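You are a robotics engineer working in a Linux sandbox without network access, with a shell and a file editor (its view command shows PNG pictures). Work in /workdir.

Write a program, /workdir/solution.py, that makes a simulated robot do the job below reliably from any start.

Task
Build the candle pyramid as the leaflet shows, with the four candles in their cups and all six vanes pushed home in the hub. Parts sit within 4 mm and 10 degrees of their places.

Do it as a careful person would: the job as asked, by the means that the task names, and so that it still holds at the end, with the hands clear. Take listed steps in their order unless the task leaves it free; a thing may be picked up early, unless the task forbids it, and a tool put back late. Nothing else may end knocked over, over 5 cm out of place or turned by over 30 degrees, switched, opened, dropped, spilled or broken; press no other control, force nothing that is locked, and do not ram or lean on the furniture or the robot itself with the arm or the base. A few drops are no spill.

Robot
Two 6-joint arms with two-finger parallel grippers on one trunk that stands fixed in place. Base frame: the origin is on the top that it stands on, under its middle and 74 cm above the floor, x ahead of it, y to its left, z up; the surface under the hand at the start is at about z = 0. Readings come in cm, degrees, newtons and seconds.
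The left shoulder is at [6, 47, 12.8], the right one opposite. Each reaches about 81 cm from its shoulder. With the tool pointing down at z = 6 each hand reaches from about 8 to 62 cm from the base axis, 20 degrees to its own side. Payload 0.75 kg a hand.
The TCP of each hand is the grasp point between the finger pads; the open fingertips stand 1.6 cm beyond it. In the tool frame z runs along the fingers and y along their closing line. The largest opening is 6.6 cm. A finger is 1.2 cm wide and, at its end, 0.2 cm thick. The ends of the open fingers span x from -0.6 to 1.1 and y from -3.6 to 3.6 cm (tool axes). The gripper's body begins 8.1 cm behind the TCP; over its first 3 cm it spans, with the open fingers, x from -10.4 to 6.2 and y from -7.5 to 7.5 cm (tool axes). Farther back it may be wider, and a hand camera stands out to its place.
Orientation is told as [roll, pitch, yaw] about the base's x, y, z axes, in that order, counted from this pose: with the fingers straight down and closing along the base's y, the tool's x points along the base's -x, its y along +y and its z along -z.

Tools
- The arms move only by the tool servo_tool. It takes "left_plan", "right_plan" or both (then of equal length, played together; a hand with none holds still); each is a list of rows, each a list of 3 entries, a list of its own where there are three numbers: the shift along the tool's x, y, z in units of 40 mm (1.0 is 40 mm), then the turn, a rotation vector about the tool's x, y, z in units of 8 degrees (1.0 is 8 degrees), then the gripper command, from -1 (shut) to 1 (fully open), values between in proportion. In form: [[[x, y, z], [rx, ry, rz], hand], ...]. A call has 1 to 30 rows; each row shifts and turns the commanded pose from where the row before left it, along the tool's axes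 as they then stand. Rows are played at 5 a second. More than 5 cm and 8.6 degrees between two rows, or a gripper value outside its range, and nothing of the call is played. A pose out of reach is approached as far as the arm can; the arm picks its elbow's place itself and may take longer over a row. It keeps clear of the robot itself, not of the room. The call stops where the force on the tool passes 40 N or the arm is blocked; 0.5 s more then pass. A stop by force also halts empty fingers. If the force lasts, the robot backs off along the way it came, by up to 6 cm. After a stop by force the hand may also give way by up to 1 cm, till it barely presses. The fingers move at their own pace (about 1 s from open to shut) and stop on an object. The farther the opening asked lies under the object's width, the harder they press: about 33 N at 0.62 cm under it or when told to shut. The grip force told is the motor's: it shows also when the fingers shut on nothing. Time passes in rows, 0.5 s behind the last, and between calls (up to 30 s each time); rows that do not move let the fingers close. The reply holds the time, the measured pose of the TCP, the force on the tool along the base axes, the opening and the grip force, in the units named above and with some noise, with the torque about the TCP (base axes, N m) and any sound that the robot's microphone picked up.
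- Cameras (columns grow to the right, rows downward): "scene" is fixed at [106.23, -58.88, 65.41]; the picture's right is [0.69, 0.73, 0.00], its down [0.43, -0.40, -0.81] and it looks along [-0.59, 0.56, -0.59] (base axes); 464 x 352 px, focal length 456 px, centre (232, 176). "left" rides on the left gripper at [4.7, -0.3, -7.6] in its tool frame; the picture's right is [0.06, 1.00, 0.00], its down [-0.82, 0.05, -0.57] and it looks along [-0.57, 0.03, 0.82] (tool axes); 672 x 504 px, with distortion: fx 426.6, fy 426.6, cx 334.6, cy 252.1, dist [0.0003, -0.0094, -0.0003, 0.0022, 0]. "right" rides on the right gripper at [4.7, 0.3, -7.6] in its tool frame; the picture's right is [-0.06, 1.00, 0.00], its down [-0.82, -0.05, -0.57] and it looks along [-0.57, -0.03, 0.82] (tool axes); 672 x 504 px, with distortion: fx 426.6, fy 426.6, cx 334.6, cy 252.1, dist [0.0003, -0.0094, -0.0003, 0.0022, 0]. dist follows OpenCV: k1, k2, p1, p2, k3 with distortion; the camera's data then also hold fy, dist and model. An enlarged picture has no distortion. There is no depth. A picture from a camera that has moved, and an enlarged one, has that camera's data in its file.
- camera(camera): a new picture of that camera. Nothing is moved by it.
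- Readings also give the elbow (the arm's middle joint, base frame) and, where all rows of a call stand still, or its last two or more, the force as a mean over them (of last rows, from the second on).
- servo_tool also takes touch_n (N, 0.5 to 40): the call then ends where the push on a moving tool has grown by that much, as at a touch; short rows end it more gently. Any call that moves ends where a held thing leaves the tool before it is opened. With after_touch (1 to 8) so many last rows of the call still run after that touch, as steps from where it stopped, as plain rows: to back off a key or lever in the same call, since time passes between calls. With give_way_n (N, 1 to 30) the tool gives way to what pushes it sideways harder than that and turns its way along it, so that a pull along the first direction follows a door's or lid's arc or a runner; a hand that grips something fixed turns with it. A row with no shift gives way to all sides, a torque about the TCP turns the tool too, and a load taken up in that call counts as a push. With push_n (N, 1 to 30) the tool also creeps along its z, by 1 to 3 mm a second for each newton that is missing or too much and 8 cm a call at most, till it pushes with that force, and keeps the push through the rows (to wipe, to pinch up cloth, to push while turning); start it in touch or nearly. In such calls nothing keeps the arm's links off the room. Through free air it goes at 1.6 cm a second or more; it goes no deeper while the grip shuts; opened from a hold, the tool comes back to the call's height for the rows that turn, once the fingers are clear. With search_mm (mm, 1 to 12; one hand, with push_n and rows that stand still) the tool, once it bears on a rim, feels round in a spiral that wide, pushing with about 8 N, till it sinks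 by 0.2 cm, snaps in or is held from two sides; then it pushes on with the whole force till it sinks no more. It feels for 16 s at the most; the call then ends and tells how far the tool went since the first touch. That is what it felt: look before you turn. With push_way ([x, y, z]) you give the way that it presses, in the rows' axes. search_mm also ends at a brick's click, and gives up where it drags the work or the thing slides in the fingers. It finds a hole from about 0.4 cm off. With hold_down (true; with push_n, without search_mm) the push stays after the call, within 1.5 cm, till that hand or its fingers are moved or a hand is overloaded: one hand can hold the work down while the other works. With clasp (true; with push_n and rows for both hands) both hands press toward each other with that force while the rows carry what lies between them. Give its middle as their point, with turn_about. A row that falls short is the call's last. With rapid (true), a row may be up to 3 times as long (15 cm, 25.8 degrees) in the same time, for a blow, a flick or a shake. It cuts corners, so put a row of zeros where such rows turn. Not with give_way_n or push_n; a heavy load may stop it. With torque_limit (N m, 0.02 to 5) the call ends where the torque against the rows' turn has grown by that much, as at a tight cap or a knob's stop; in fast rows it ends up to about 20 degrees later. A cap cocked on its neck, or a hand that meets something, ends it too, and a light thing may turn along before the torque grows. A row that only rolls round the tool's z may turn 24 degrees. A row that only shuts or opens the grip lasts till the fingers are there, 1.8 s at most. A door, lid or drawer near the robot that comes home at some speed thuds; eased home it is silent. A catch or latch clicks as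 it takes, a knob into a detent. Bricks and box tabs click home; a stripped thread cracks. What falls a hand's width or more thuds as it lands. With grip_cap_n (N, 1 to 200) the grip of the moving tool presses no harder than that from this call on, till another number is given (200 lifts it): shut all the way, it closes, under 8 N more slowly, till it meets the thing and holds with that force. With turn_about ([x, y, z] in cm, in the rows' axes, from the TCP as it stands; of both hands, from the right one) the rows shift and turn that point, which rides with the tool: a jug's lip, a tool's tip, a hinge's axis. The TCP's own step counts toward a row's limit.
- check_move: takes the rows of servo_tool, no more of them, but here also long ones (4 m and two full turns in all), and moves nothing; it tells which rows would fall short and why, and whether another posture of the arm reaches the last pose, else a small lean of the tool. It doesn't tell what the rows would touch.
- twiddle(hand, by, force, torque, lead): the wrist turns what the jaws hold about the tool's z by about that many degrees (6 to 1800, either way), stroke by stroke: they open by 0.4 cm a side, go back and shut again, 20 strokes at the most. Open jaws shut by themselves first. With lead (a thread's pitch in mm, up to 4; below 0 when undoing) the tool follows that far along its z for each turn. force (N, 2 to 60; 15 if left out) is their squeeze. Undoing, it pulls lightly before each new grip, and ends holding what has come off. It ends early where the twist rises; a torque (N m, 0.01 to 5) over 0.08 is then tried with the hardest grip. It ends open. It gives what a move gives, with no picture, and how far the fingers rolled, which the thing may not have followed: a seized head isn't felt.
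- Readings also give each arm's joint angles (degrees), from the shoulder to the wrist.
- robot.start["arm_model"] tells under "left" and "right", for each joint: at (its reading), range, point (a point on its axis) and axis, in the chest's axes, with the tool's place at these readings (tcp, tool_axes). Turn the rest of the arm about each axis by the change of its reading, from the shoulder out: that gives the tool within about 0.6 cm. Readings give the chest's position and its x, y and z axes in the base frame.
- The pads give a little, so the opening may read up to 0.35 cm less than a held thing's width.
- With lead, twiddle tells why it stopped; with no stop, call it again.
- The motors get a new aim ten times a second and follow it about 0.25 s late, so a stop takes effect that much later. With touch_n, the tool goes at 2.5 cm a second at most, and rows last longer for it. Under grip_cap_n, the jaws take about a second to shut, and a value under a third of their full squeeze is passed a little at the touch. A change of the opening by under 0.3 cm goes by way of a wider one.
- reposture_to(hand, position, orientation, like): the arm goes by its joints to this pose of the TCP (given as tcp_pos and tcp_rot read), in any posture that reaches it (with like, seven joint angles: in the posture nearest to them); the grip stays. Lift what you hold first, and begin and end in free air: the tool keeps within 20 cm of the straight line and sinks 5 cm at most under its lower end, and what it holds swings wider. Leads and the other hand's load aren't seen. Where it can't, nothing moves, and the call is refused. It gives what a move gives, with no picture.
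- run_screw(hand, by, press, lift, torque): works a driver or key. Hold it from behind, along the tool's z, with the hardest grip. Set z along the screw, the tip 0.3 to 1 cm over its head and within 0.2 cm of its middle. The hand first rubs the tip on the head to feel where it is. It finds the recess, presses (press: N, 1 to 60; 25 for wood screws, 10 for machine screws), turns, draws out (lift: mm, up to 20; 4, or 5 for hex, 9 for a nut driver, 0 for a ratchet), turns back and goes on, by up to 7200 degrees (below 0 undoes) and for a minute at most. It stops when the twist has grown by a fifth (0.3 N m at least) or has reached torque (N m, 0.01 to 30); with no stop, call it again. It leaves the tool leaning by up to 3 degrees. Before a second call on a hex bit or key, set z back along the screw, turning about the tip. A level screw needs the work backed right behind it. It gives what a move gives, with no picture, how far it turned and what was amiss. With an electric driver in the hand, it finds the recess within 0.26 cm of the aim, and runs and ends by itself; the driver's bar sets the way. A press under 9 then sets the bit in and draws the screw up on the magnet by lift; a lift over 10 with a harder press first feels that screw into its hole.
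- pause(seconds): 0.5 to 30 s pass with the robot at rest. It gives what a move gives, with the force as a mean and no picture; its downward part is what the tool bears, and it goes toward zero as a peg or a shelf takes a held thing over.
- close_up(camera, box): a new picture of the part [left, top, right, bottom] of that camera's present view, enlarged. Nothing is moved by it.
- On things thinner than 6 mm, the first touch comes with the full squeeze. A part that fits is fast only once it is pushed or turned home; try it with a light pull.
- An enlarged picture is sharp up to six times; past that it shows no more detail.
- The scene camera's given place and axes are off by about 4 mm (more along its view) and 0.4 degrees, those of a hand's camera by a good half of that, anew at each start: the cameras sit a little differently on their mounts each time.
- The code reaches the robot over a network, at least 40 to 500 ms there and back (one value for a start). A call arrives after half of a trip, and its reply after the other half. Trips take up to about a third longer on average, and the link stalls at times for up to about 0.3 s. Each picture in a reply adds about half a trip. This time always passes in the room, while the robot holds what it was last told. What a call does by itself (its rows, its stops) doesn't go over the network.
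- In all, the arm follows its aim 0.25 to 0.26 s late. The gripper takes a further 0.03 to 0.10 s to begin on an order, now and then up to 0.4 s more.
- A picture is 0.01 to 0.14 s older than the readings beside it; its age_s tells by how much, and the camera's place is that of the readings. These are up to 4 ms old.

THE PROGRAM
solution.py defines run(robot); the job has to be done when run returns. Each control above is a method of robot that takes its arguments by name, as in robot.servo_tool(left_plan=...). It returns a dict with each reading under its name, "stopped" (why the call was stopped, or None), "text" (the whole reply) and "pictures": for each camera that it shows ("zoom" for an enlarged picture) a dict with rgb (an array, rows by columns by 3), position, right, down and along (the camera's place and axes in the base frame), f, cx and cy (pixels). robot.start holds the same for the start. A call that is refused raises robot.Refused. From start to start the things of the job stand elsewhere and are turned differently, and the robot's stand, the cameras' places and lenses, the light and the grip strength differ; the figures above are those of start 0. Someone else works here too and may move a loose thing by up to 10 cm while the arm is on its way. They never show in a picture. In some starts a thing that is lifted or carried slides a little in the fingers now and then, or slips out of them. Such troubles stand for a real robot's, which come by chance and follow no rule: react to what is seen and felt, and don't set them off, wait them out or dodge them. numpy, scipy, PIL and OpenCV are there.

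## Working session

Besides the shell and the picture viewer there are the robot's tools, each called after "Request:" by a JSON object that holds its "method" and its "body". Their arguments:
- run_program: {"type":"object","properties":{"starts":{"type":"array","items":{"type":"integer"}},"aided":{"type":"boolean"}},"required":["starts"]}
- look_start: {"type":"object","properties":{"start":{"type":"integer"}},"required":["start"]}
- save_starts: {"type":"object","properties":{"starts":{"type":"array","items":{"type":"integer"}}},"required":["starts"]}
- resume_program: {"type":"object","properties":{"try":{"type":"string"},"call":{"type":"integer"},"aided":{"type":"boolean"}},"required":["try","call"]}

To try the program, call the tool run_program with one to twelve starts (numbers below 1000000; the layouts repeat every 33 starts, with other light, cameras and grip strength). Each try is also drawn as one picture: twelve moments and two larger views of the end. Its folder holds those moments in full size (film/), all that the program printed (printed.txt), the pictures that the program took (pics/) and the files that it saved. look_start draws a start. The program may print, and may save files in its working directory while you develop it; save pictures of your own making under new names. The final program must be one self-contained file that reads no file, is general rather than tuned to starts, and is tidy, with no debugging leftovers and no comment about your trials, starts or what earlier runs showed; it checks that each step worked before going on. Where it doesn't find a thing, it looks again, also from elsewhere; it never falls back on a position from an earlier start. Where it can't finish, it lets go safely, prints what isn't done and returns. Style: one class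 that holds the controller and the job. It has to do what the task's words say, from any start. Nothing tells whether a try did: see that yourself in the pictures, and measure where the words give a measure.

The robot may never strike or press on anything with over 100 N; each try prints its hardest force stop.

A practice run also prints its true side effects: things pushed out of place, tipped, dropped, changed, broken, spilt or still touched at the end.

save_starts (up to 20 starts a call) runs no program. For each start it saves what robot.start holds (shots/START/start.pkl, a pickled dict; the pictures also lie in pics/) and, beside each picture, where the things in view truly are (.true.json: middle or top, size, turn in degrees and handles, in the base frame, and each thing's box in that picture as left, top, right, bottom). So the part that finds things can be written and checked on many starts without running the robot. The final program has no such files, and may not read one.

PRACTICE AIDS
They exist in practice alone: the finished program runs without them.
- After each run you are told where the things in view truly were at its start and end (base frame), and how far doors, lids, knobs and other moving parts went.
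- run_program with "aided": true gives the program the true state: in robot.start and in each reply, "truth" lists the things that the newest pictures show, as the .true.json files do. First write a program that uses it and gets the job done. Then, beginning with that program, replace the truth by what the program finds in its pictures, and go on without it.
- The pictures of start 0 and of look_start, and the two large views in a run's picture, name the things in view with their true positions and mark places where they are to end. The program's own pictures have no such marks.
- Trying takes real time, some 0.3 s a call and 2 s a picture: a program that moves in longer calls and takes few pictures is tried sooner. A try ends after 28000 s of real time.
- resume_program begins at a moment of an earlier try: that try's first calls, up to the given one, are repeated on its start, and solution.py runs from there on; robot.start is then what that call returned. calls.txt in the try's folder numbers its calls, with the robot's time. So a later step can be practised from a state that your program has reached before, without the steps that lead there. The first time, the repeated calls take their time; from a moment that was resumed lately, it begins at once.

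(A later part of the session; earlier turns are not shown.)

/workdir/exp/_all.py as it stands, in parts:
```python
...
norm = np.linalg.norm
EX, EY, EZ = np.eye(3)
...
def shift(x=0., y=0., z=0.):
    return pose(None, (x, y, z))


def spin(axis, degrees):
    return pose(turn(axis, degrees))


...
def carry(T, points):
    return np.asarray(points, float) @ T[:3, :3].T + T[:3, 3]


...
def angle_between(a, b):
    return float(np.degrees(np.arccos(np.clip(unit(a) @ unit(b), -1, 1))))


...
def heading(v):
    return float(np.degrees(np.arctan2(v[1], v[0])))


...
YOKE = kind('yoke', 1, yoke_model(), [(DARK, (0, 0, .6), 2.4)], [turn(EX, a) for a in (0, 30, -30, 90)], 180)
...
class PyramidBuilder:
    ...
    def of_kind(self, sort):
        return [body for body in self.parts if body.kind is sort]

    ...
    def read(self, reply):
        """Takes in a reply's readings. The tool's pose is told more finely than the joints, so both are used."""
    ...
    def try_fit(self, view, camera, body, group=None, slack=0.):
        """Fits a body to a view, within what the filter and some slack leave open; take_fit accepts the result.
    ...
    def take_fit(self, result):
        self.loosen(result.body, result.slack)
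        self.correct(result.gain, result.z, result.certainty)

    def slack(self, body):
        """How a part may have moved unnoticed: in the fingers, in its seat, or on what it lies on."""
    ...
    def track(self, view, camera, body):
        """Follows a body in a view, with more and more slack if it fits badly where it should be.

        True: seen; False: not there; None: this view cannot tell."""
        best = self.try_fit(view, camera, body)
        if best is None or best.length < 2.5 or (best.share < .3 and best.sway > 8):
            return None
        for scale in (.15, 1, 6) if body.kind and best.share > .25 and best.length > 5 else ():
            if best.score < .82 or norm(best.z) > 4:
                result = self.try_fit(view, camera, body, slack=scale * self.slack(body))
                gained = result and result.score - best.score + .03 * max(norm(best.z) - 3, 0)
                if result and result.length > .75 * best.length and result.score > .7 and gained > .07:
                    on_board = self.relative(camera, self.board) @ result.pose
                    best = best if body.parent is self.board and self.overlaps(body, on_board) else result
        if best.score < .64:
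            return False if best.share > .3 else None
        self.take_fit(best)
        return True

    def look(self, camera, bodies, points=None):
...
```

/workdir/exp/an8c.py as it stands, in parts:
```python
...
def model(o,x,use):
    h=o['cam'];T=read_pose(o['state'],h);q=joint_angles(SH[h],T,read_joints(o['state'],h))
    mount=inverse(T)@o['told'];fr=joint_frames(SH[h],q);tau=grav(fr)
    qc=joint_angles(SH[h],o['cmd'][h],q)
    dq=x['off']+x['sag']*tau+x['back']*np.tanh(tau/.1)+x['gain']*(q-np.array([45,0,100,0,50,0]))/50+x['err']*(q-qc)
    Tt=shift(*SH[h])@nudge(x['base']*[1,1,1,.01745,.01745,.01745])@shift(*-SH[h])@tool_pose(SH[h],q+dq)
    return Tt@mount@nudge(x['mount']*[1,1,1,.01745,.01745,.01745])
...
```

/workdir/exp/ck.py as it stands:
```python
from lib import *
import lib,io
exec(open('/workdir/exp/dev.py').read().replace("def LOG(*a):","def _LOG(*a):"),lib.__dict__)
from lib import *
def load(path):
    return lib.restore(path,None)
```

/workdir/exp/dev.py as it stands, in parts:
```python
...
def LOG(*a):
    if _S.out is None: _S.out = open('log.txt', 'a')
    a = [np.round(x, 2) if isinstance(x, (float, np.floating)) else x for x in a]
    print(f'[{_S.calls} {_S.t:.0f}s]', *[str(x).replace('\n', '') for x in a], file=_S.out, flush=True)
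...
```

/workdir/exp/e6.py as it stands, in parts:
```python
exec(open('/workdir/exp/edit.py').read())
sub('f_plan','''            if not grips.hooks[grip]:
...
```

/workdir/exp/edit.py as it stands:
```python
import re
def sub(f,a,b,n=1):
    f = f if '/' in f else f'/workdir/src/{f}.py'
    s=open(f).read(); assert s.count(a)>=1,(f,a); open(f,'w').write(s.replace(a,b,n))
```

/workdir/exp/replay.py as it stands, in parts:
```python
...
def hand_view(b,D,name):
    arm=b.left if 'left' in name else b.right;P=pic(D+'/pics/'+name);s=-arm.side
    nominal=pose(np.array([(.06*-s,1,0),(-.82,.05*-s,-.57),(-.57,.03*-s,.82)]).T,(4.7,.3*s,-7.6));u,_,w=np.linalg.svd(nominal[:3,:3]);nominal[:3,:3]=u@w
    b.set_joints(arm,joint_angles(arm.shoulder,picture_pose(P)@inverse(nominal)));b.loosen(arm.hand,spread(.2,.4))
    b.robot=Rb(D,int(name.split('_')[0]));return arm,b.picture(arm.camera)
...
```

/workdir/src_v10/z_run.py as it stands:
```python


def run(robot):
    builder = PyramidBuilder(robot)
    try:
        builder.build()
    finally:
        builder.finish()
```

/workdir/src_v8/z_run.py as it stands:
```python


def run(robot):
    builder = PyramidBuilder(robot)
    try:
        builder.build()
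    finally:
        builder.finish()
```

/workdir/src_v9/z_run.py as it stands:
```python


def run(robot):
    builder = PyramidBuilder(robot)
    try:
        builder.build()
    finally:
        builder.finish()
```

View /workdir/runs/043_start118/ov/0021_right.jpg

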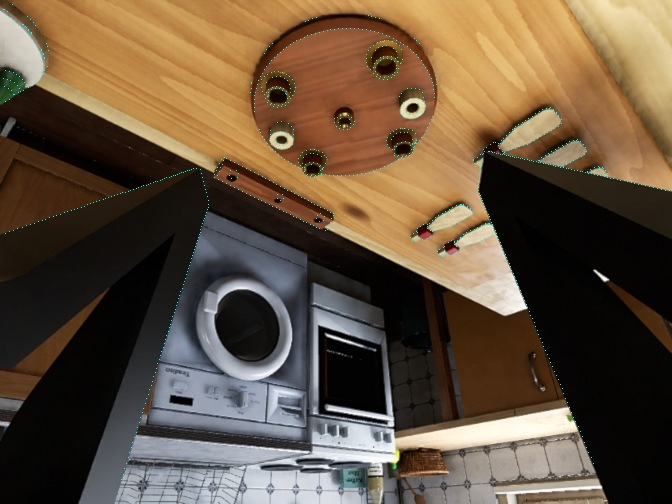

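```bash
cd /workdir; python3 - <<'E'
exec(open('/workdir/exp/edit.py').read())
sub('e_look', """        if best.score < .64:
            return False if best.share > .3 else None
        self.take_fit(best)
        return True
""", """        if body.kind is YOKE and body.parent is self.board and abs(body.local[2, 2]) < .95 and best.share > .5:
            best = self.try_flat(view, camera, body, max(best.score + .06, .8)) or best
        if best.score < .64:
            return False if best.share > .3 else None
        self.take_fit(best)
        return True

    def try_flat(self, view, camera, body, least):
        \"\"\"Takes a part that seems tilted to lie flat if that fits well enough, as its outline is much the same.\"\"\"
        tilted, middle = body.local, body.model.middle
        body.local = shift(*carry(tilted, middle)) @ spin(EZ, heading(tilted[:3, 0])) @ shift(*-middle)
        result = self.try_fit(view, camera, body, slack=self.slack(body) / 4)
        LOG('flat?', least, result and (round(result.score, 2), round(norm(result.z), 1)))
        if result and result.score > least and norm(result.z) < 4:
            return result
        body.local = tilted
""")
E
cat > exp/t62.py <<'E'
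from replay import *
for D in sys.argv[1:]:
    D='/workdir/runs/'+D;ck=sorted(glob.glob(D+'/ck_*'))[0]
    names=[os.path.basename(f)[:-4] for f in sorted(glob.glob(D+'/pics/*.png')) if ('left' in f or 'right' in f) and 0<int(os.path.basename(f).split('_')[0])<30][:4]
    for n in names:
        b=load(ck);y=b.of_kind(YOKE)[0];arm,v=hand_view(b,D,n)
        b.track(v,arm.camera,b.foot);t0=angle_between(y.local[:3,2],EZ);r=b.try_fit(v,arm.camera,y)
        ok=b.track(v,arm.camera,y);print(D[-12:],n,ok,r and round(r.score,2),round(t0),'->',round(angle_between(y.local[:3,2],EZ)),flush=True)
E
cd exp; (timeout 80 python3 t62.py 043_start118 040_start269 042_start265 > o1.txt 2>&1 & timeout 80 python3 t62.py 040_start294 042_start232 042_start298 039_start261 039_start199 > o2.txt 2>&1; wait); cat o1.txt o2.txt | grep -v "  look"
```

```text
flat? 0.8250138208552855 (0.93, np.float64(0.8))
043_start118 018_left True 0.79 53 -> 1
flat? 0.8801302888850722 (0.94, np.float64(0.9))
043_start118 022_left True 0.81 53 -> 2
flat? 0.8653133589040825 (0.89, np.float64(1.0))
043_start118 023_right True 0.81 53 -> 1
flat? 0.8636419076581916 (0.9, np.float64(1.1))
043_start118 026_right True 0.8 53 -> 2
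flat? 0.9493143940030009 (0.72, np.float64(3.0))
040_start269 019_left True 0.89 27 -> 27
flat? 0.8873335891483101 (0.51, np.float64(1.5))
040_start269 022_left True 0.83 27 -> 27
040_start269 023_right None None 27 -> 27
flat? 0.9431181850358961 (0.62, np.float64(1.5))
040_start269 026_right True 0.88 27 -> 27
042_start265 019_left None 0.83 90 -> 90
flat? 0.9873648421215189 (0.68, np.float64(0.5))
042_start265 022_left True 0.93 90 -> 90
flat? 0.9363952698851428 (0.76, np.float64(1.8))
042_start265 023_right True 0.86 90 -> 90
flat? 0.8692736127849885 (0.6, np.float64(1.0))
Traceback (most recent call last):
  File "/workdir/exp/t62.py", line 8, in <module>
    ok=b.track(v,arm.camera,y);print(D[-12:],n,ok,r and round(r.score,2),round(t0),'->',round(angle_between(y.local[:3,2],EZ)),flush=True)
  File "<string>", line 78, in track
ValueError: Record(z=array([ 0.24,  0.49, -0.51, -0.98, -0.06, -0.12]), pose=array([[  0.58,   0.07,  -0.81, -26.46],
       [  0.41,   0.84,   0.37, -17.82],
       [  0.71,  -0.55,   0.45,  33.61],
       [  0.  ,   0.  ,   0.  ,   1.  ]]), certainty=array([[ 17.01,  11.8 ,  16.29,  -4.29,   4.84,   5.79],
       [ 11.8 ,  12.06,  18.11,  -1.32,   3.3 ,   6.96],
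       [ 16.29,  18.11,  89.98, -17.14, -15.48,  28.18],
       [ -4.29,  -1.32, -17.14,  14.25,   4.7 ,  -6.88],
       [  4.84,   3.3 , -15.48,   4.7 ,  11.  ,  -6.78],
       [  5.79,   6.96,  28.18,  -6.88,  -6.78,  15.61]]), share=np.float64(0.9204545454545454), length=np.float64(19.226508906525417), score=0.8092736127849885, sway=np.float64(3.69350003146391), body=Record(name='yoke', parent=Record(name='board', parent=None, local=array([[ 1.  ,  0.  , -0.  , 51.89],
       [-0.  ,  1.  ,  0.  ,  4.64],
       [ 0.  , -0.  ,  1.  , -0.01],
       [ 0.  ,  0.  ,  0.  ,  1.  ]]), model=Record(edges=array([[[-16.5 , -41.  ,   0.  ],
        [ 16.5 , -41.  ,   0.  ],
        [ -0.  ,  -0.  ,  -1.  ],
        [  0.  ,  -1.  ,   0.  ]],

       [[ 16.5 , -41.  ,   0.  ],
        [ 16.5 ,  41.  ,   0.  ],
        [ -0.  ,  -0.  ,  -1.  ],
        [  1.  ,   0.  ,  -0.  ]],

       [[ 16.5 ,  41.  ,   0.  ],
        [-16.5 ,  41.  ,   0.  ],
        [ -0.  ,  -0.  ,  -1.  ],
        [  0.  ,   1.  ,  -0.  ]],

       ...,

       [[ -2.85, -21.4 ,   1.4 ],
        [ -2.85, -21.4 ,   2.6 ],
        [  0.  ,  -1.  ,   0.  ],
        [  1.  ,   0.  ,  -0.  ]],

       [[ -2.85, -20.4 ,   1.4 ],
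        [ -2.85, -20.4 ,   2.6 ],
        [  1.  ,   0.  ,  -0.  ],
        [  0.  ,   1.  ,  -0.  ]],

       [[ -5.45, -20.4 ,   1.4 ],
        [ -5.45, -20.4 ,   2.6 ],
        [  0.  ,   1.  ,  -0.  ],
        [ -1.  ,   0.  ,   0.  ]]], shape=(804, 4, 3)), sharp=array([ True,  True,  True,  True,  True,  True,  True,  True,  True,  True,  True,  True,  True,  True,  True,  True,  True,  True,  True,  True,  True,  True,  True,  True,  True,  True,  True,  True,  True,  True,
        True,  True,  True,  True,  True,  True,  True,  True,  True,  True,  True,  True,  True,  True,  True,  True,  True,  True,  True,  True,  True,  True,  True,  True,  True,  True,  True,  True,  True,  True,
        True,  True,  True,  True,  True,  True,  True,  True,  True,  True,  True,  True,  True,  True,  True,  True,  True,  True,  True,  True,  True,  True,  True,  True,  True,  True,  True,  True,  True,  True,
        True,  True,  True,  True,  True,  True,  True,  True,  True,  True,  True,  True,  True,  True,  True,  True,  True,  True, False, False, False, False, False, False, False, False, False, False, False, False,
       False, False, False, False, False, False, False, False, False, False, False, False, False, False, False, False, False, False, False, False, False, False, False, False, False, False, False, False, False, False,
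       False, False, False, False, False, False, False, False, False, False, False, False, False, False, False, False, False, False, False, False, False, False, False, False, False, False, False, False, False, False,
       False, False, False, False, False, False, False, False, False, False, False, False, False, False, False, False, False, False, False, False, False, False, False, False,  True,  True,  True,  True,  True,  True,
        True,  True,  True,  True,  True,  True,  True,  True,  True,  True,  True,  True,  True,  True,  True,  True,  True,  True,  True,  True,  True,  True,  True,  True,  True,  True,  True,  True,  True,  True,
        True,  True,  True,  True,  True,  True,  True,  True,  True,  True,  True,  True,  True,  True,  True,  True,  True,  True,  True,  True,  True,  True,  True,  True,  True,  True,  True,  True,  True,  True,
        True,  True,  True,  True,  True,  True,  True,  True,  True,  True,  True,  True,  True,  True,  True,  True,  True,  True,  True,  True,  True,  True,  True,  True,  True,  True,  True,  True,  True,  True,
       False, False, False, False, False, False, False, False, False, False, False, False, False, False, False, False, False, False, False, False, False, False, False, False, False, False, False, False, False, False,
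       False, False, False, False, False, False, False, False, False, False, False, False, False, False, False, False, False, False, False, False, False, False, False, False, False, False, False, False, False, False,
       False, False, False, False, False, False, False, False, False, False, False, False, False, False, False, False, False, False, False, False, False, False, False, False, False, False, False, False, False, False,
       False, False, False, False, False, False,  True,  True,  True,  True,  True,  True,  True,  True,  True,  True,  True,  True,  True,  True,  True,  True,  True,  True,  True,  True,  True,  True,  True,  True,
        True,  True,  True,  True,  True,  True,  True,  True,  True,  True,  True,  True,  True,  True,  True,  True,  True,  True,  True,  True,  True,  True,  True,  True,  True,  True,  True,  True,  True,  True,
        True,  True,  True,  True,  True,  True,  True,  True,  True,  True,  True,  True,  True,  True,  True,  True,  True,  True,  True,  True,  True,  True,  True,  True,  True,  True,  True,  True,  True,  True,
        True,  True,  True,  True,  True,  True,  True,  True,  True,  True,  True,  True, False, False, False, False, False, False, False, False, False, False, False, False, False, False, False, False, False, False,
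       False, False, False, False, False, False, False, False, False, False, False, False, False, False, False, False, False, False, False, False, False, False, False, False, False, False, False, False, False, False,
       False, False, False, False, False, False, False, False, False, False, False, False, False, False, False, False, False, False, False, False, False, False, False, False, False, False, False, False, False, False,
       False, False, False, False, False, False, False, False, False, False, False, False, False, False, False, False, False, False,  True,  True,  True,  True,  True,  True,  True,  True,  True,  True,  True,  True,
        True,  True,  True,  True,  True,  True,  True,  True,  True,  True,  True,  True,  True,  True,  True,  True,  True,  True,  True,  True,  True,  True,  True,  True,  True,  True,  True,  True,  True,  True,
        True,  True,  True,  True,  True,  True,  True,  True,  True,  True,  True,  True,  True,  True,  True,  True,  True,  True,  True,  True,  True,  True,  True,  True,  True,  True,  True,  True,  True,  True,
        True,  True,  True,  True,  True,  True,  True,  True,  True,  True,  True,  True,  True,  True,  True,  True,  True,  True,  True,  True,  True,  True,  True,  True, False, False, False, False, False, False,
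       False, False, False, False, False, False, False, False, False, False, False, False, False, False, False, False, False, False, False, False, False, False, False, False, False, False, False, False, False, False,
       False, False, False, False, False, False, False, False, False, False, False, False, False, False, False, False, False, False, False, False, False, False, False, False, False, False, False, False, False, False,
       False, False, False, False, False, False, False, False, False, False, False, False, False, False, False, False, False, False, False, False, False, False, False, False, False, False, False, False, False, False,
        True,  True,  True,  True,  True,  True,  True,  True,  True,  True,  True,  True,  True,  True,  True,  True,  True,  True,  True,  True,  True,  True,  True,  True]), dots=array([[  3.43, -41.  ,   0.74],
       [ -5.77, -41.  ,   0.19],
       [ 16.5 , -28.61,   0.74],
       [ 16.5 , -30.13,   0.12],
       [ 16.5 ,  19.52,   0.22],
       [ 16.5 ,  25.72,   0.27],
       [ 16.5 ,   6.65,   0.4 ],
       [ -5.76,  41.  ,   0.06],
       [ -1.09,  41.  ,   0.26],
       [-16.5 , -27.11,   0.02],
       [-16.5 , -19.68,   0.66],
       [-16.5 ,  30.99,   0.82],
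       [-16.5 , -22.27,   0.07],
       [-16.5 ,  29.07,   0.6 ],
       [  2.57, -18.3 ,   0.  ],
       [ -2.03, -10.24,   0.  ],
       [  3.83, -17.24,   0.  ],
       [  0.84, -32.98,   0.  ],
       [ -1.27, -10.35,   0.  ],
       [ -0.5 , -10.66,   0.  ],
       [ -8.84, -30.64,   0.  ],
       [ -4.9 , -21.33,   0.  ],
       [  1.44, -13.8 ,   0.  ],
       [  2.83, -31.48,   0.  ],
       [  1.15, -16.28,   0.  ],
       [ -1.67, -23.51,   0.  ],
       [ 11.  , -36.17,   0.  ],
       [  6.09, -20.71,   0.  ],
       [  3.23, -28.43,   0.  ],
       [  3.64, -39.5 ,   0.  ],
       [  3.9 , -33.86,   0.  ],
       [ -2.7 , -39.73,   0.  ],
       [ -7.03, -31.48,   0.  ],
       [  4.45, -32.86,   0.  ],
       [  0.51, -32.99,   0.  ],
       [ -3.24, -27.88,   0.  ],
       [ -0.34, -39.14,   0.  ],
       [  3.04, -12.78,   0.  ],
       [  6.43, -24.21,   0.  ],
       [ -1.58, -18.18,   0.  ],
       [  0.64, -14.66,   0.  ],
       [ -3.05, -27.99,   0.  ],
       [  2.31, -40.07,   0.  ],
       [ -2.29, -23.1 ,   0.  ],
       [ 11.46,  -4.69,   0.  ],
       [  7.27,  10.72,   0.  ],
       [ 11.96, -12.33,   0.  ],
       [  7.51,   3.5 ,   0.  ],
       [  3.79,  -5.95,   0.  ],
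       [ 14.04,  17.63,   0.  ],
       [ 15.47,  16.77,   0.  ],
       [ 13.62, -13.41,   0.  ],
       [  8.59,  12.22,   0.  ],
       [ 13.1 , -21.84,   0.  ],
       [ 11.19,  -6.93,   0.  ],
       [ 15.72, -20.77,   0.  ],
       [  9.05,  -1.7 ,   0.  ],
       [ 14.67,  16.42,   0.  ],
       [ 15.34, -15.61,   0.  ],
       [  6.57, -11.11,   0.  ],
       [ 11.53,  -4.16,   0.  ],
       [ 12.57, -14.31,   0.  ],
       [  5.86,  -9.05,   0.  ],
       [ 15.93,   4.83,   0.  ],
       [  9.55,  -7.26,   0.  ],
       [ 14.25,   9.26,   0.  ],
       [ 15.44, -17.52,   0.  ],
       [  9.89,  16.52,   0.  ],
       [ 13.92,  -7.09,   0.  ],
       [ 14.23, -21.21,   0.  ],
       [  4.94,   2.41,   0.  ],
       [ 15.28,  24.66,   0.  ],
       [ 12.22,  -2.75,   0.  ],
       [ 16.18,  27.79,   0.  ],
       [ 15.52,  -0.01,   0.  ],
       [  0.7 ,  15.32,   0.  ],
       [ -1.45,  19.76,   0.  ],
       [ -8.75,  28.9 ,   0.  ],
       [-10.32,  37.57,   0.  ],
       [  0.71,  28.87,   0.  ],
       [ -6.36,  40.32,   0.  ],
       [  0.04,  23.04,   0.  ],
       [ -0.41,  22.88,   0.  ],
       [ -4.49,  25.69,   0.  ],
       [  1.41,  26.99,   0.  ],
       [ -5.7 ,  39.73,   0.  ],
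       [ -4.8 ,  37.13,   0.  ],
       [ -7.48,  28.3 ,   0.  ],
       [  7.96,  33.78,   0.  ],
       [ -1.36,   9.69,   0.  ],
       [ -3.48,  13.29,   0.  ],
       [-11.08,  38.73,   0.  ],
       [  8.24,  27.76,   0.  ],
       [ -5.28,  23.72,   0.  ],
       [-11.46,  38.95,   0.  ],
       [-10.  ,  35.76,   0.  ],
       [  4.92,  22.92,   0.  ],
       [ -4.18,  14.44,   0.  ],
       [ -8.37,  35.09,   0.  ],
       [ -7.35,  37.27,   0.  ],
       [  0.22,  18.27,   0.  ],
       [  4.57,  27.93,   0.  ],
       [ -5.81,  31.47,   0.  ],
       [ -9.57,  36.94,   0.  ],
       [  5.69,  39.74,   0.  ],
       [-16.21,  -2.38,   0.  ],
       [-11.31,   2.45,   0.  ],
       [-15.34, -24.97,   0.  ],
       [ -4.26,   7.39,   0.  ],
       [-15.83, -13.87,   0.  ],
       [-12.95,  -5.6 ,   0.  ],
       [-13.59,  24.21,   0.  ],
       [-15.05, -12.46,   0.  ],
       [ -8.67,  15.84,   0.  ],
       [-10.38, -10.11,   0.  ],
       [ -9.06,  -0.44,   0.  ],
       [-15.95, -25.85,   0.  ],
       [-14.01,  22.97,   0.  ],
       [-12.12, -15.63,   0.  ],
       [-13.24,  21.67,   0.  ],
       [-16.12,   9.48,   0.  ],
       [-15.32,   4.03,   0.  ],
       [ -4.91,  -8.64,   0.  ],
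       [-15.52,  -3.65,   0.  ],
       [ -6.78,   6.17,   0.  ],
       [ -7.35,   7.17,   0.  ],
       [-13.63, -19.97,   0.  ],
       [-12.78,  13.23,   0.  ],
       [ -7.31,  10.37,   0.  ],
       [ -9.8 ,   7.83,   0.  ],
       [ -7.07,  -2.3 ,   0.  ],
       [ -8.51,  -1.74,   0.  ],
       [ -9.63, -11.26,   0.  ],
       [ -5.57,  -1.27,   0.  ],
       [ -7.33,   5.86,   0.  ],
       [ -2.04, -38.31,   1.4 ],
       [  4.19, -21.56,   1.4 ],
       [  3.06, -39.58,   1.4 ],
       [  9.25, -32.93,   1.4 ],
       [ -2.69, -33.71,   1.4 ],
       [  1.22, -37.93,   1.4 ],
       [  0.72, -12.56,   1.4 ],
       [  8.41, -39.49,   1.4 ],
       [ -8.76, -40.37,   1.4 ],
       [ -2.03, -35.53,   1.4 ],
       [  2.45,  -9.76,   1.4 ],
       [-10.28, -36.77,   1.4 ],
       [  3.52, -17.86,   1.4 ],
       [ -1.99, -38.41,   1.4 ],
       [  5.62, -27.88,   1.4 ],
       [ -3.44, -11.49,   1.4 ],
       [ -1.89, -22.89,   1.4 ],
       [ -2.66, -10.31,   1.4 ],
       [  2.64, -28.3 ,   1.4 ],
       [ -1.41, -10.16,   1.4 ],
       [  2.18, -17.56,   1.4 ],
       [  5.5 , -20.25,   1.4 ],
       [ -3.44, -15.07,   1.4 ],
       [  5.86, -26.24,   1.4 ],
       [ -9.36, -34.74,   1.4 ],
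       [ -2.18, -29.85,   1.4 ],
       [ -1.61, -37.5 ,   1.4 ],
       [ -0.14, -20.28,   1.4 ],
       [ 11.21, -38.45,   1.4 ],
       [  4.76, -28.2 ,   1.4 ],
       [ 11.91,  -8.6 ,   1.4 ],
       [  9.94,  -8.64,   1.4 ],
       [  8.46,  11.61,   1.4 ],
       [ 15.82,  22.78,   1.4 ],
       [ 10.66,   0.43,   1.4 ],
       [ 13.38,  -7.87,   1.4 ],
       [ 10.82,  20.22,   1.4 ],
       [  9.58,  -6.66,   1.4 ],
       [ 11.23, -13.46,   1.4 ],
       [  8.94,  12.83,   1.4 ],
       [ 12.12,  14.3 ,   1.4 ],
       [ 12.83,   8.13,   1.4 ],
       [ 14.62,  25.31,   1.4 ],
       [ 15.07,  24.23,   1.4 ],
       [  9.56,   8.97,   1.4 ],
       [  9.56,  13.02,   1.4 ],
       [ 15.31, -14.62,   1.4 ],
       [  4.34,  -5.88,   1.4 ],
       [  9.95,   6.39,   1.4 ],
       [ 11.97,   9.71,   1.4 ],
       [  6.99,  -8.79,   1.4 ],
< truncated lines 279-3569 >
...1.11,  1.2 ],
       [-1.12, -0.32,  1.2 ],
       [ 1.22, -0.72,  1.2 ],
       [ 1.85, -0.87,  1.2 ],
       [-1.67, -0.51,  1.2 ],
       [-0.94, -0.91,  1.2 ],
       [ 3.74, -0.92,  1.2 ],
       [ 0.66, -1.08,  1.2 ],
       [ 0.88, -1.13,  1.2 ],
       [-2.04, -0.68,  1.2 ],
       [ 0.13, -0.5 ,  1.2 ],
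       [ 0.17, -0.72,  1.2 ],
       [-4.09, -1.01,  1.2 ],
       [ 3.94, -0.83,  1.2 ],
       [ 0.59, -0.84,  1.2 ],
       [-1.8 , -0.37,  1.2 ],
       [ 2.68, -0.99,  1.2 ],
       [ 7.33,  0.82,  1.2 ],
       [ 2.98,  0.06,  1.2 ],
       [ 2.81, -0.12,  1.2 ],
       [ 7.61, -0.56,  1.2 ],
       [ 7.23,  0.29,  1.2 ],
       [ 4.96, -0.35,  1.2 ],
       [ 3.76,  0.07,  1.2 ],
       [ 5.17,  0.12,  1.2 ],
       [ 7.25,  0.78,  1.2 ],
       [ 7.46, -0.75,  1.2 ],
       [ 5.81, -0.  ,  1.2 ],
       [ 3.53,  0.2 ,  1.2 ],
       [ 7.17, -0.54,  1.2 ],
       [ 7.56, -0.2 ,  1.2 ],
       [ 5.54, -0.57,  1.2 ],
       [ 7.25,  0.38,  1.2 ],
       [ 7.57, -0.73,  1.2 ],
       [ 3.89, -0.1 ,  1.2 ],
       [ 3.48,  0.3 ,  1.2 ],
       [ 6.41, -0.04,  1.2 ],
       [ 6.88,  0.66,  1.2 ],
       [-2.81,  1.07,  1.2 ],
       [-4.16,  1.01,  1.2 ],
       [ 3.04,  0.83,  1.2 ],
       [ 3.68,  0.87,  1.2 ],
       [ 4.32,  1.02,  1.2 ],
       [-2.78,  0.76,  1.2 ],
       [-0.95,  0.72,  1.2 ],
       [ 0.03,  0.84,  1.2 ],
       [ 3.3 ,  0.99,  1.2 ],
       [-1.33,  0.78,  1.2 ],
       [ 1.46,  0.81,  1.2 ],
       [-2.14,  1.03,  1.2 ],
       [ 0.41,  1.05,  1.2 ],
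       [-0.06,  0.86,  1.2 ],
       [-2.26,  0.79,  1.2 ],
       [ 3.18,  0.79,  1.2 ],
       [-0.78,  1.  ,  1.2 ],
       [ 2.5 ,  0.84,  1.2 ],
       [-0.89,  0.29,  1.2 ],
       [ 0.11,  0.96,  1.2 ],
       [-3.29, -0.38,  1.2 ],
       [-7.54,  0.56,  1.2 ],
       [-2.99, -0.32,  1.2 ],
       [-2.35, -0.17,  1.2 ],
       [-7.01,  0.03,  1.2 ],
       [-7.67, -0.56,  1.2 ],
       [-5.95, -0.14,  1.2 ],
       [-7.28, -0.26,  1.2 ],
       [-2.05, -0.2 ,  1.2 ],
       [-2.78,  0.28,  1.2 ],
       [-2.16, -0.17,  1.2 ],
       [-5.19,  0.14,  1.2 ],
       [-5.76,  0.23,  1.2 ],
       [-3.38, -0.39,  1.2 ],
       [-4.84, -0.32,  1.2 ],
       [-7.06,  0.02,  1.2 ],
       [-2.43,  0.04,  1.2 ],
       [-6.19, -0.55,  1.2 ],
       [-3.89,  0.38,  1.2 ],
       [-5.84, -0.28,  1.2 ],
       [-7.28, -0.49,  1.2 ]]), dot_normals=array([[ 0., -1.,  0.],
       [ 0., -1.,  0.],
       [ 0., -1.,  0.],
       [ 0., -1.,  0.],
       [ 0., -1.,  0.],
       [ 0., -1.,  0.],
       [ 0., -1.,  0.],
       [ 0., -1.,  0.],
       [ 0., -1.,  0.],
       [ 0., -1.,  0.],
       [ 0., -1.,  0.],
       [ 0., -1.,  0.],
       [ 0., -1.,  0.],
       [ 0., -1.,  0.],
       [ 0., -1.,  0.],
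       [ 0., -1.,  0.],
       [ 0., -1.,  0.],
       [ 0., -1.,  0.],
       [ 0., -1.,  0.],
       [ 0., -1.,  0.],
       [ 0., -1.,  0.],
       [ 0., -1.,  0.],
       [ 0., -1.,  0.],
       [ 0., -1.,  0.],
       [ 0., -1.,  0.],
       [ 0., -1.,  0.],
       [ 0., -1.,  0.],
       [ 0., -1.,  0.],
       [ 0., -1.,  0.],
       [ 0., -1.,  0.],
       [ 0., -1.,  0.],
       [ 0., -1.,  0.],
       [ 0., -1.,  0.],
       [ 0., -1.,  0.],
       [ 0., -1.,  0.],
       [ 0., -1.,  0.],
       [ 0., -1.,  0.],
       [ 0., -1.,  0.],
       [ 0., -1.,  0.],
       [ 0., -1.,  0.],
       [ 0., -1.,  0.],
       [ 1.,  0., -0.],
       [ 1.,  0., -0.],
       [ 1.,  0., -0.],
       [ 1.,  0., -0.],
       [ 1.,  0., -0.],
       [ 1.,  0., -0.],
       [ 1.,  0., -0.],
       [ 0.,  1., -0.],
       [ 0.,  1., -0.],
       [ 0.,  1., -0.],
       [ 0.,  1., -0.],
       [ 0.,  1., -0.],
       [ 0.,  1., -0.],
       [ 0.,  1., -0.],
       [ 0.,  1., -0.],
       [ 0.,  1., -0.],
       [ 0.,  1., -0.],
       [ 0.,  1., -0.],
       [ 0.,  1., -0.],
       [ 0.,  1., -0.],
       [ 0.,  1., -0.],
       [ 0.,  1., -0.],
       [ 0.,  1., -0.],
       [ 0.,  1., -0.],
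       [ 0.,  1., -0.],
       [ 0.,  1., -0.],
       [ 0.,  1., -0.],
       [ 0.,  1., -0.],
       [ 0.,  1., -0.],
       [ 0.,  1., -0.],
       [ 0.,  1., -0.],
       [ 0.,  1., -0.],
       [ 0.,  1., -0.],
       [ 0.,  1., -0.],
       [ 0.,  1., -0.],
       [ 0.,  1., -0.],
       [ 0.,  1., -0.],
       [ 0.,  1., -0.],
       [ 0.,  1., -0.],
       [ 0.,  1., -0.],
       [ 0.,  1., -0.],
       [ 0.,  1., -0.],
       [ 0.,  1., -0.],
       [ 0.,  1., -0.],
       [ 0.,  1., -0.],
       [ 0.,  1., -0.],
       [ 0.,  1., -0.],
       [ 0.,  1., -0.],
       [-1.,  0.,  0.],
       [-1.,  0.,  0.],
       [-1.,  0.,  0.],
       [-1.,  0.,  0.],
       [-1.,  0.,  0.],
       [-1.,  0.,  0.],
       [-0., -0., -1.],
       [-0., -0., -1.],
       [-0., -0., -1.],
       [-0., -0., -1.],
       [-0., -0., -1.],
       [-0., -0., -1.],
       [-0., -0., -1.],
       [-0., -0., -1.],
       [-0., -0., -1.],
       [-0., -0., -1.],
       [-0., -0., -1.],
       [-0., -0., -1.],
       [-0., -0., -1.],
       [-0., -0., -1.],
       [-0., -0., -1.],
       [-0., -0., -1.],
       [-0., -0., -1.],
       [-0., -0., -1.],
       [-0., -0., -1.],
       [-0., -0., -1.],
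       [-0., -0., -1.],
       [-0., -0., -1.],
       [-0., -0., -1.],
       [-0., -0., -1.],
       [-0., -0., -1.],
       [-0., -0., -1.],
       [-0., -0., -1.],
       [-0., -0., -1.],
       [-0., -0., -1.],
       [-0., -0., -1.],
       [-0., -0., -1.],
       [-0., -0., -1.],
       [-0., -0., -1.],
       [-0., -0., -1.],
       [-0., -0., -1.],
       [-0., -0., -1.],
       [-0., -0., -1.],
       [-0., -0., -1.],
       [-0., -0., -1.],
       [-0., -0., -1.],
       [-0., -0., -1.],
       [-0., -0., -1.],
       [-0., -0., -1.],
       [-0., -0., -1.],
       [-0., -0., -1.],
       [-0., -0., -1.],
       [-0., -0., -1.],
       [-0., -0., -1.],
       [-0., -0., -1.],
       [-0., -0., -1.],
       [-0., -0., -1.],
       [-0., -0., -1.],
       [-0., -0., -1.],
       [-0., -0., -1.],
       [-0., -0., -1.],
       [-0., -0., -1.],
       [-0., -0., -1.],
       [-0., -0., -1.],
       [-0., -0., -1.],
       [-0., -0., -1.],
       [-0., -0., -1.],
       [-0., -0., -1.],
       [-0., -0., -1.],
       [-0., -0., -1.],
       [-0., -0., -1.],
       [-0., -0., -1.],
       [-0., -0., -1.],
       [-0., -0., -1.],
       [-0., -0., -1.],
       [-0., -0., -1.],
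       [-0., -0., -1.],
       [-0., -0., -1.],
       [-0., -0., -1.],
       [-0., -0., -1.],
       [-0., -0., -1.],
       [-0., -0., -1.],
       [-0., -0., -1.],
       [-0., -0., -1.],
       [-0., -0., -1.],
       [-0., -0., -1.],
       [-0., -0., -1.],
       [-0., -0., -1.],
       [-0., -0., -1.],
       [ 0.,  0.,  1.],
       [ 0.,  0.,  1.],
       [ 0.,  0.,  1.],
       [ 0.,  0.,  1.],
       [ 0.,  0.,  1.],
       [ 0.,  0.,  1.],
       [ 0.,  0.,  1.],
       [ 0.,  0.,  1.],
       [ 0.,  0.,  1.],
       [ 0.,  0.,  1.],
       [ 0.,  0.,  1.],
       [ 0.,  0.,  1.],
       [ 0.,  0.,  1.],
       [ 0.,  0.,  1.],
       [ 0.,  0.,  1.],
       [ 0.,  0.,  1.],
       [ 0.,  0.,  1.],
       [ 0.,  0.,  1.],
       [ 0.,  0.,  1.],
       [ 0.,  0.,  1.],
       [ 0.,  0.,  1.],
       [ 0.,  0.,  1.],
       [ 0.,  0.,  1.],
       [ 0.,  0.,  1.],
       [ 0.,  0.,  1.],
       [ 0.,  0.,  1.],
       [ 0.,  0.,  1.],
       [ 0.,  0.,  1.],
       [ 0.,  0.,  1.],
       [ 0.,  0.,  1.],
       [ 0.,  0.,  1.],
       [ 0.,  0.,  1.],
       [ 0.,  0.,  1.],
       [ 0.,  0.,  1.],
       [ 0.,  0.,  1.],
       [ 0.,  0.,  1.],
       [ 0.,  0.,  1.],
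       [ 0.,  0.,  1.],
       [ 0.,  0.,  1.],
       [ 0.,  0.,  1.],
       [ 0.,  0.,  1.],
       [ 0.,  0.,  1.],
       [ 0.,  0.,  1.],
       [ 0.,  0.,  1.],
       [ 0.,  0.,  1.],
       [ 0.,  0.,  1.],
       [ 0.,  0.,  1.],
       [ 0.,  0.,  1.],
       [ 0.,  0.,  1.],
       [ 0.,  0.,  1.],
       [ 0.,  0.,  1.],
       [ 0.,  0.,  1.],
       [ 0.,  0.,  1.],
       [ 0.,  0.,  1.],
       [ 0.,  0.,  1.],
       [ 0.,  0.,  1.],
       [ 0.,  0.,  1.],
       [ 0.,  0.,  1.],
       [ 0.,  0.,  1.],
       [ 0.,  0.,  1.],
       [ 0.,  0.,  1.],
       [ 0.,  0.,  1.],
       [ 0.,  0.,  1.],
       [ 0.,  0.,  1.],
       [ 0.,  0.,  1.],
       [ 0.,  0.,  1.],
       [ 0.,  0.,  1.],
       [ 0.,  0.,  1.],
       [ 0.,  0.,  1.],
       [ 0.,  0.,  1.],
       [ 0.,  0.,  1.],
       [ 0.,  0.,  1.],
       [ 0.,  0.,  1.],
       [ 0.,  0.,  1.],
       [ 0.,  0.,  1.],
       [ 0.,  0.,  1.],
       [ 0.,  0.,  1.],
       [ 0.,  0.,  1.],
       [ 0.,  0.,  1.],
       [ 0.,  0.,  1.],
       [ 0.,  0.,  1.],
       [ 0.,  0.,  1.]]), dot_material=array([4, 4, 4, 4, 4, 4, 4, 4, 4, 4, 4, 4, 4, 4, 4, 4, 4, 4, 4, 4, 4, 4, 4, 4, 4, 4, 4, 4, 4, 4, 4, 4, 4, 4, 4, 4, 4, 4, 4, 4, 4, 4, 4, 4, 4, 4, 4, 4, 4, 4, 4, 4, 4, 4, 4, 4, 4, 4, 4, 4, 4, 4, 4, 4, 4, 4, 4, 4, 4, 4, 4,
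       4, 4, 4, 4, 4, 4, 4, 4, 4, 4, 4, 4, 4, 4, 4, 4, 4, 4, 4, 4, 4, 4, 4, 4, 4, 4, 4, 4, 4, 4, 4, 4, 4, 4, 4, 4, 4, 4, 4, 4, 4, 4, 4, 4, 4, 4, 4, 4, 4, 4, 4, 4, 4, 4, 4, 4, 4, 4, 4, 4, 4, 4, 4, 4, 4, 4, 4, 4, 4, 4, 4,
       4, 4, 4, 4, 4, 4, 4, 4, 4, 4, 4, 4, 4, 4, 4, 4, 4, 4, 4, 4, 4, 4, 4, 4, 4, 4, 4, 4, 4, 4, 4, 4, 4, 4, 4, 4, 4, 4, 4, 4, 4, 4, 4, 4, 4, 4, 4, 4, 4, 4, 4, 4, 4, 4, 4, 4, 4, 4, 4, 4, 4, 4, 4, 4, 4, 4, 4, 4, 4, 4, 4,
       4, 4, 4, 4, 4, 4, 4, 4, 4, 4, 4, 4, 4, 4, 4, 4, 4, 4, 4, 4, 4, 4, 4, 4, 4, 4, 4, 4, 4, 4, 4, 4, 4, 4, 4, 4, 4, 4, 4, 4, 4, 4, 4, 4, 4, 4, 4]), corners=array([[-7.8 , -1.2 ,  0.  ],
       [ 7.8 , -1.2 ,  0.  ],
       [ 7.8 ,  1.2 ,  0.  ],
       ...,
       [ 6.59,  0.39,  0.1 ],
       [ 6.68,  0.28,  0.1 ],
       [ 6.73,  0.14,  0.1 ]], shape=(440, 3)), planes=array([[[ 0., -1.,  0.],
        [ 0., -1.,  0.],
        [ 0., -1.,  0.],
        [ 1.,  0., -0.],
        [ 1.,  0., -0.],
        [ 1.,  0., -0.],
        [ 0.,  1., -0.],
        [ 0.,  1., -0.],
        [ 0.,  1., -0.],
        [-1.,  0.,  0.],
        [-1.,  0.,  0.],
        [-1.,  0.,  0.],
        [-0., -0., -1.],
        [ 0.,  0.,  1.]]]), levels=array([[1.2, 1.2, 1.2, 7.8, 7.8, 7.8, 1.2, 1.2, 1.2, 7.8, 7.8, 7.8, 0. , 1.2]]), centres=array([[0. , 0. , 0.6]]), radii=array([7.91]), box_frames=array([[[ 1. ,  0. ,  0. ,  0. ],
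        [ 0. ,  1. ,  0. ,  0. ],
        [ 0. ,  0. ,  1. , -0.6],
        [ 0. ,  0. ,  0. ,  1. ]]]), box_sizes=array([[7.8, 1.2, 0.6, 0. ]]), middle=array([0. , 0. , 0.6]), radius=np.float64(7.914543574963751)), marks=[Record(material=4, place=array([0. , 0. , 0.6]), size=2.4)], rests=[array([[1., 0., 0.],
       [0., 1., 0.],
       [0., 0., 1.]]), array([[ 1.  ,  0.  ,  0.  ],
       [ 0.  ,  0.87, -0.5 ],
       [ 0.  ,  0.5 ,  0.87]]), array([[ 1.  ,  0.  ,  0.  ],
       [ 0.  ,  0.87,  0.5 ],
       [ 0.  , -0.5 ,  0.87]]), array([[ 1.,  0.,  0.],
       [ 0.,  0., -1.],
       [ 0.,  1.,  0.]])], period=180, grips=Record(poses=array([[[-1.  ,  0.  ,  0.  , -1.68],
        [ 0.  ,  1.  ,  0.  ,  0.  ],
        [-0.  ,  0.  , -1.  ,  1.72],
        [ 0.  ,  0.  ,  0.  ,  1.  ]],

       [[-1.  ,  0.  ,  0.  , -1.68],
        [ 0.  ,  1.  ,  0.  ,  0.  ],
        [-0.  ,  0.  , -1.  ,  1.72],
        [ 0.  ,  0.  ,  0.  ,  1.  ]],

       [[-1.  ,  0.  ,  0.  , -1.64],
        [ 0.  ,  1.  ,  0.  ,  0.  ],
        [-0.  ,  0.  , -1.  ,  2.2 ],
        [ 0.  ,  0.  ,  0.  ,  1.  ]],

       ...,

       [[-0.  , -1.  ,  0.  ,  7.3 ],
        [-0.87,  0.  ,  0.5 , -0.12],
        [-0.5 ,  0.  , -0.87,  2.49],
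        [ 0.  ,  0.  ,  0.  ,  1.  ]],

       [[-0.  , -1.  ,  0.  ,  7.3 ],
        [-0.88,  0.  ,  0.47, -0.06],
        [-0.47,  0.  , -0.88,  2.5 ],
        [ 0.  ,  0.  ,  0.  ,  1.  ]],

       [[-0.  , -1.  ,  0.  ,  7.3 ],
        [-0.9 ,  0.  ,  0.44,  0.01],
        [-0.44,  0.  , -0.9 ,  2.5 ],
        [ 0.  ,  0.  ,  0.  ,  1.  ]]], shape=(1554, 4, 4)), middles=array([[-2. ,  0. ,  0.6,  1. ],
       [-2. ,  0. ,  0.6,  1. ],
       [-2. ,  0. ,  0.6,  1. ],
       ...,
       [ 6.2,  0. ,  1.2,  1. ],
       [ 6.2,  0. ,  1.2,  1. ],
       [ 6.2,  0. ,  1.2,  1. ]], shape=(1554, 4)), widths=array([2.4 , 2.4 , 2.4 , ..., 1.05, 1.05, 1.05], shape=(1554,)), gaps=array([3.5, 2.9, 3.5, ..., 1.9, 1.9, 1.9], shape=(1554,)), costs=array([0.5 , 1.2 , 0.65, ..., 4.75, 5.  , 5.25], shape=(1554,)), hooks=array([False, False, False, ...,  True,  True,  True], shape=(1554,)), least=1, seats=array([ True,  True,  True, ..., False, False, False], shape=(1554,))), alike=array([[[ 1. ,  0. ,  0. ,  0. ],
        [ 0. ,  1. ,  0. ,  0. ],
        [ 0. ,  0. ,  1. ,  0. ],
        [ 0. ,  0. ,  0. ,  1. ]],

       [[-1. , -0. ,  0. ,  0. ],
        [ 0. , -1. ,  0. ,  0. ],
        [ 0. ,  0. ,  1. ,  0. ],
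        [ 0. ,  0. ,  0. ,  1. ]],

       [[ 1. ,  0. ,  0. ,  0. ],
        [ 0. , -1. , -0. ,  0. ],
        [ 0. ,  0. , -1. ,  1.2],
        [ 0. ,  0. ,  0. ,  1. ]],

       [[-1. ,  0. ,  0. ,  0. ],
        [ 0. ,  1. ,  0. ,  0. ],
        [ 0. ,  0. , -1. ,  1.2],
        [ 0. ,  0. ,  0. ,  1. ]]])), known=True, arm=None, seat=None, stuck_in=None, finder=Record(name='scene', parent=None, local=array([[ -0.79,   0.43,  -0.44, 115.24],
       [  0.62,   0.54,  -0.57,  73.73],
       [ -0.01,  -0.72,  -0.69, 101.19],
       [  0.  ,   0.  ,   0.  ,   1.  ]]), model=None, kind=None, known=True, arm=None, seat=None, stuck_in=None, finder=None, failures=0, relays=0, shunned=[], columns=slice(0, 6, None), lens=Record(rgb=array([[[ 97,  76,  57],
        [ 95,  73,  54],
        [ 91,  68,  50],
        ...,
        [ 72,  69,  61],
        [ 71,  68,  60],
        [ 71,  66,  59]],

       [[ 97,  76,  58],
        [ 93,  71,  53],
        [ 87,  65,  47],
        ...,
        [ 72,  70,  62],
        [ 70,  68,  60],
        [ 71,  67,  61]],

       [[ 94,  72,  55],
        [ 92,  71,  53],
        [ 92,  71,  53],
        ...,
        [ 71,  68,  61],
        [ 70,  67,  61],
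        [ 70,  67,  61]],

       ...,

       [[ 47,  35,  31],
        [ 46,  35,  30],
        [ 47,  36,  31],
        ...,
        [208, 187, 140],
        [207, 189, 147],
        [182, 167, 128]],

       [[ 48,  37,  33],
        [ 47,  36,  32],
        [ 46,  35,  31],
        ...,
        [181, 162, 118],
        [170, 156, 120],
        [107,  98,  68]],

       [[ 47,  37,  34],
        [ 47,  37,  33],
        [ 45,  35,  31],
        ...,
        [162, 147, 107],
        [102,  94,  64],
        [ 61,  60,  39]]], shape=(352, 464, 3), dtype=uint8), size=array([464, 352]), f=483.6, fy=483.6, cx=231.5, cy=175.5, dist=None, cast=array([-0.  , -0.02]))), failures=0, relays=0, shunned=[], columns=slice(90, 96, None)), slack=0.0, gain=array([[ 0.01,  0.  ,  0.  , -0.  , -0.  , -0.  ],
       [ 0.  , -0.01,  0.  , -0.  , -0.  , -0.01],
       [ 0.02,  0.01, -0.  , -0.  ,  0.  , -0.  ],
       ...,
       [-0.  ,  0.  ,  0.  ,  0.  , -0.  , -0.  ],
       [-0.  ,  0.  , -0.  ,  0.  , -0.  , -0.  ],
       [ 0.  ,  0.  , -0.  ,  0.  , -0.  , -0.  ]], shape=(168, 6))) is not in list
```

```bash
cd /workdir && grep -E "^flat|^0[34]" exp/o2.txt | cut -c1-200 | head -40; cat final.sh; ./final.sh; wc -l solution.py; grep -n "LOG\|truth" solution.py | head
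```

```text
flat? 0.8 (0.54, np.float64(3.4))
#!/bin/bash
# final.sh : the tidy build, into $1 (default solution.py)
cd /workdir; out=${1:-solution.py}
cat src/[a-y]_*.py src/z_run.py | grep -v 'LOG(\|LOG_STEP(' > $out; python3 -m py_compile $out && python3 exp/lint.py $out
unused globals ['run']
unused methods Record []
unused methods Trouble []
unused methods PyramidBuilder []
unused fields []
2666 lines; long: [(649, 128)]
2665 solution.py
```

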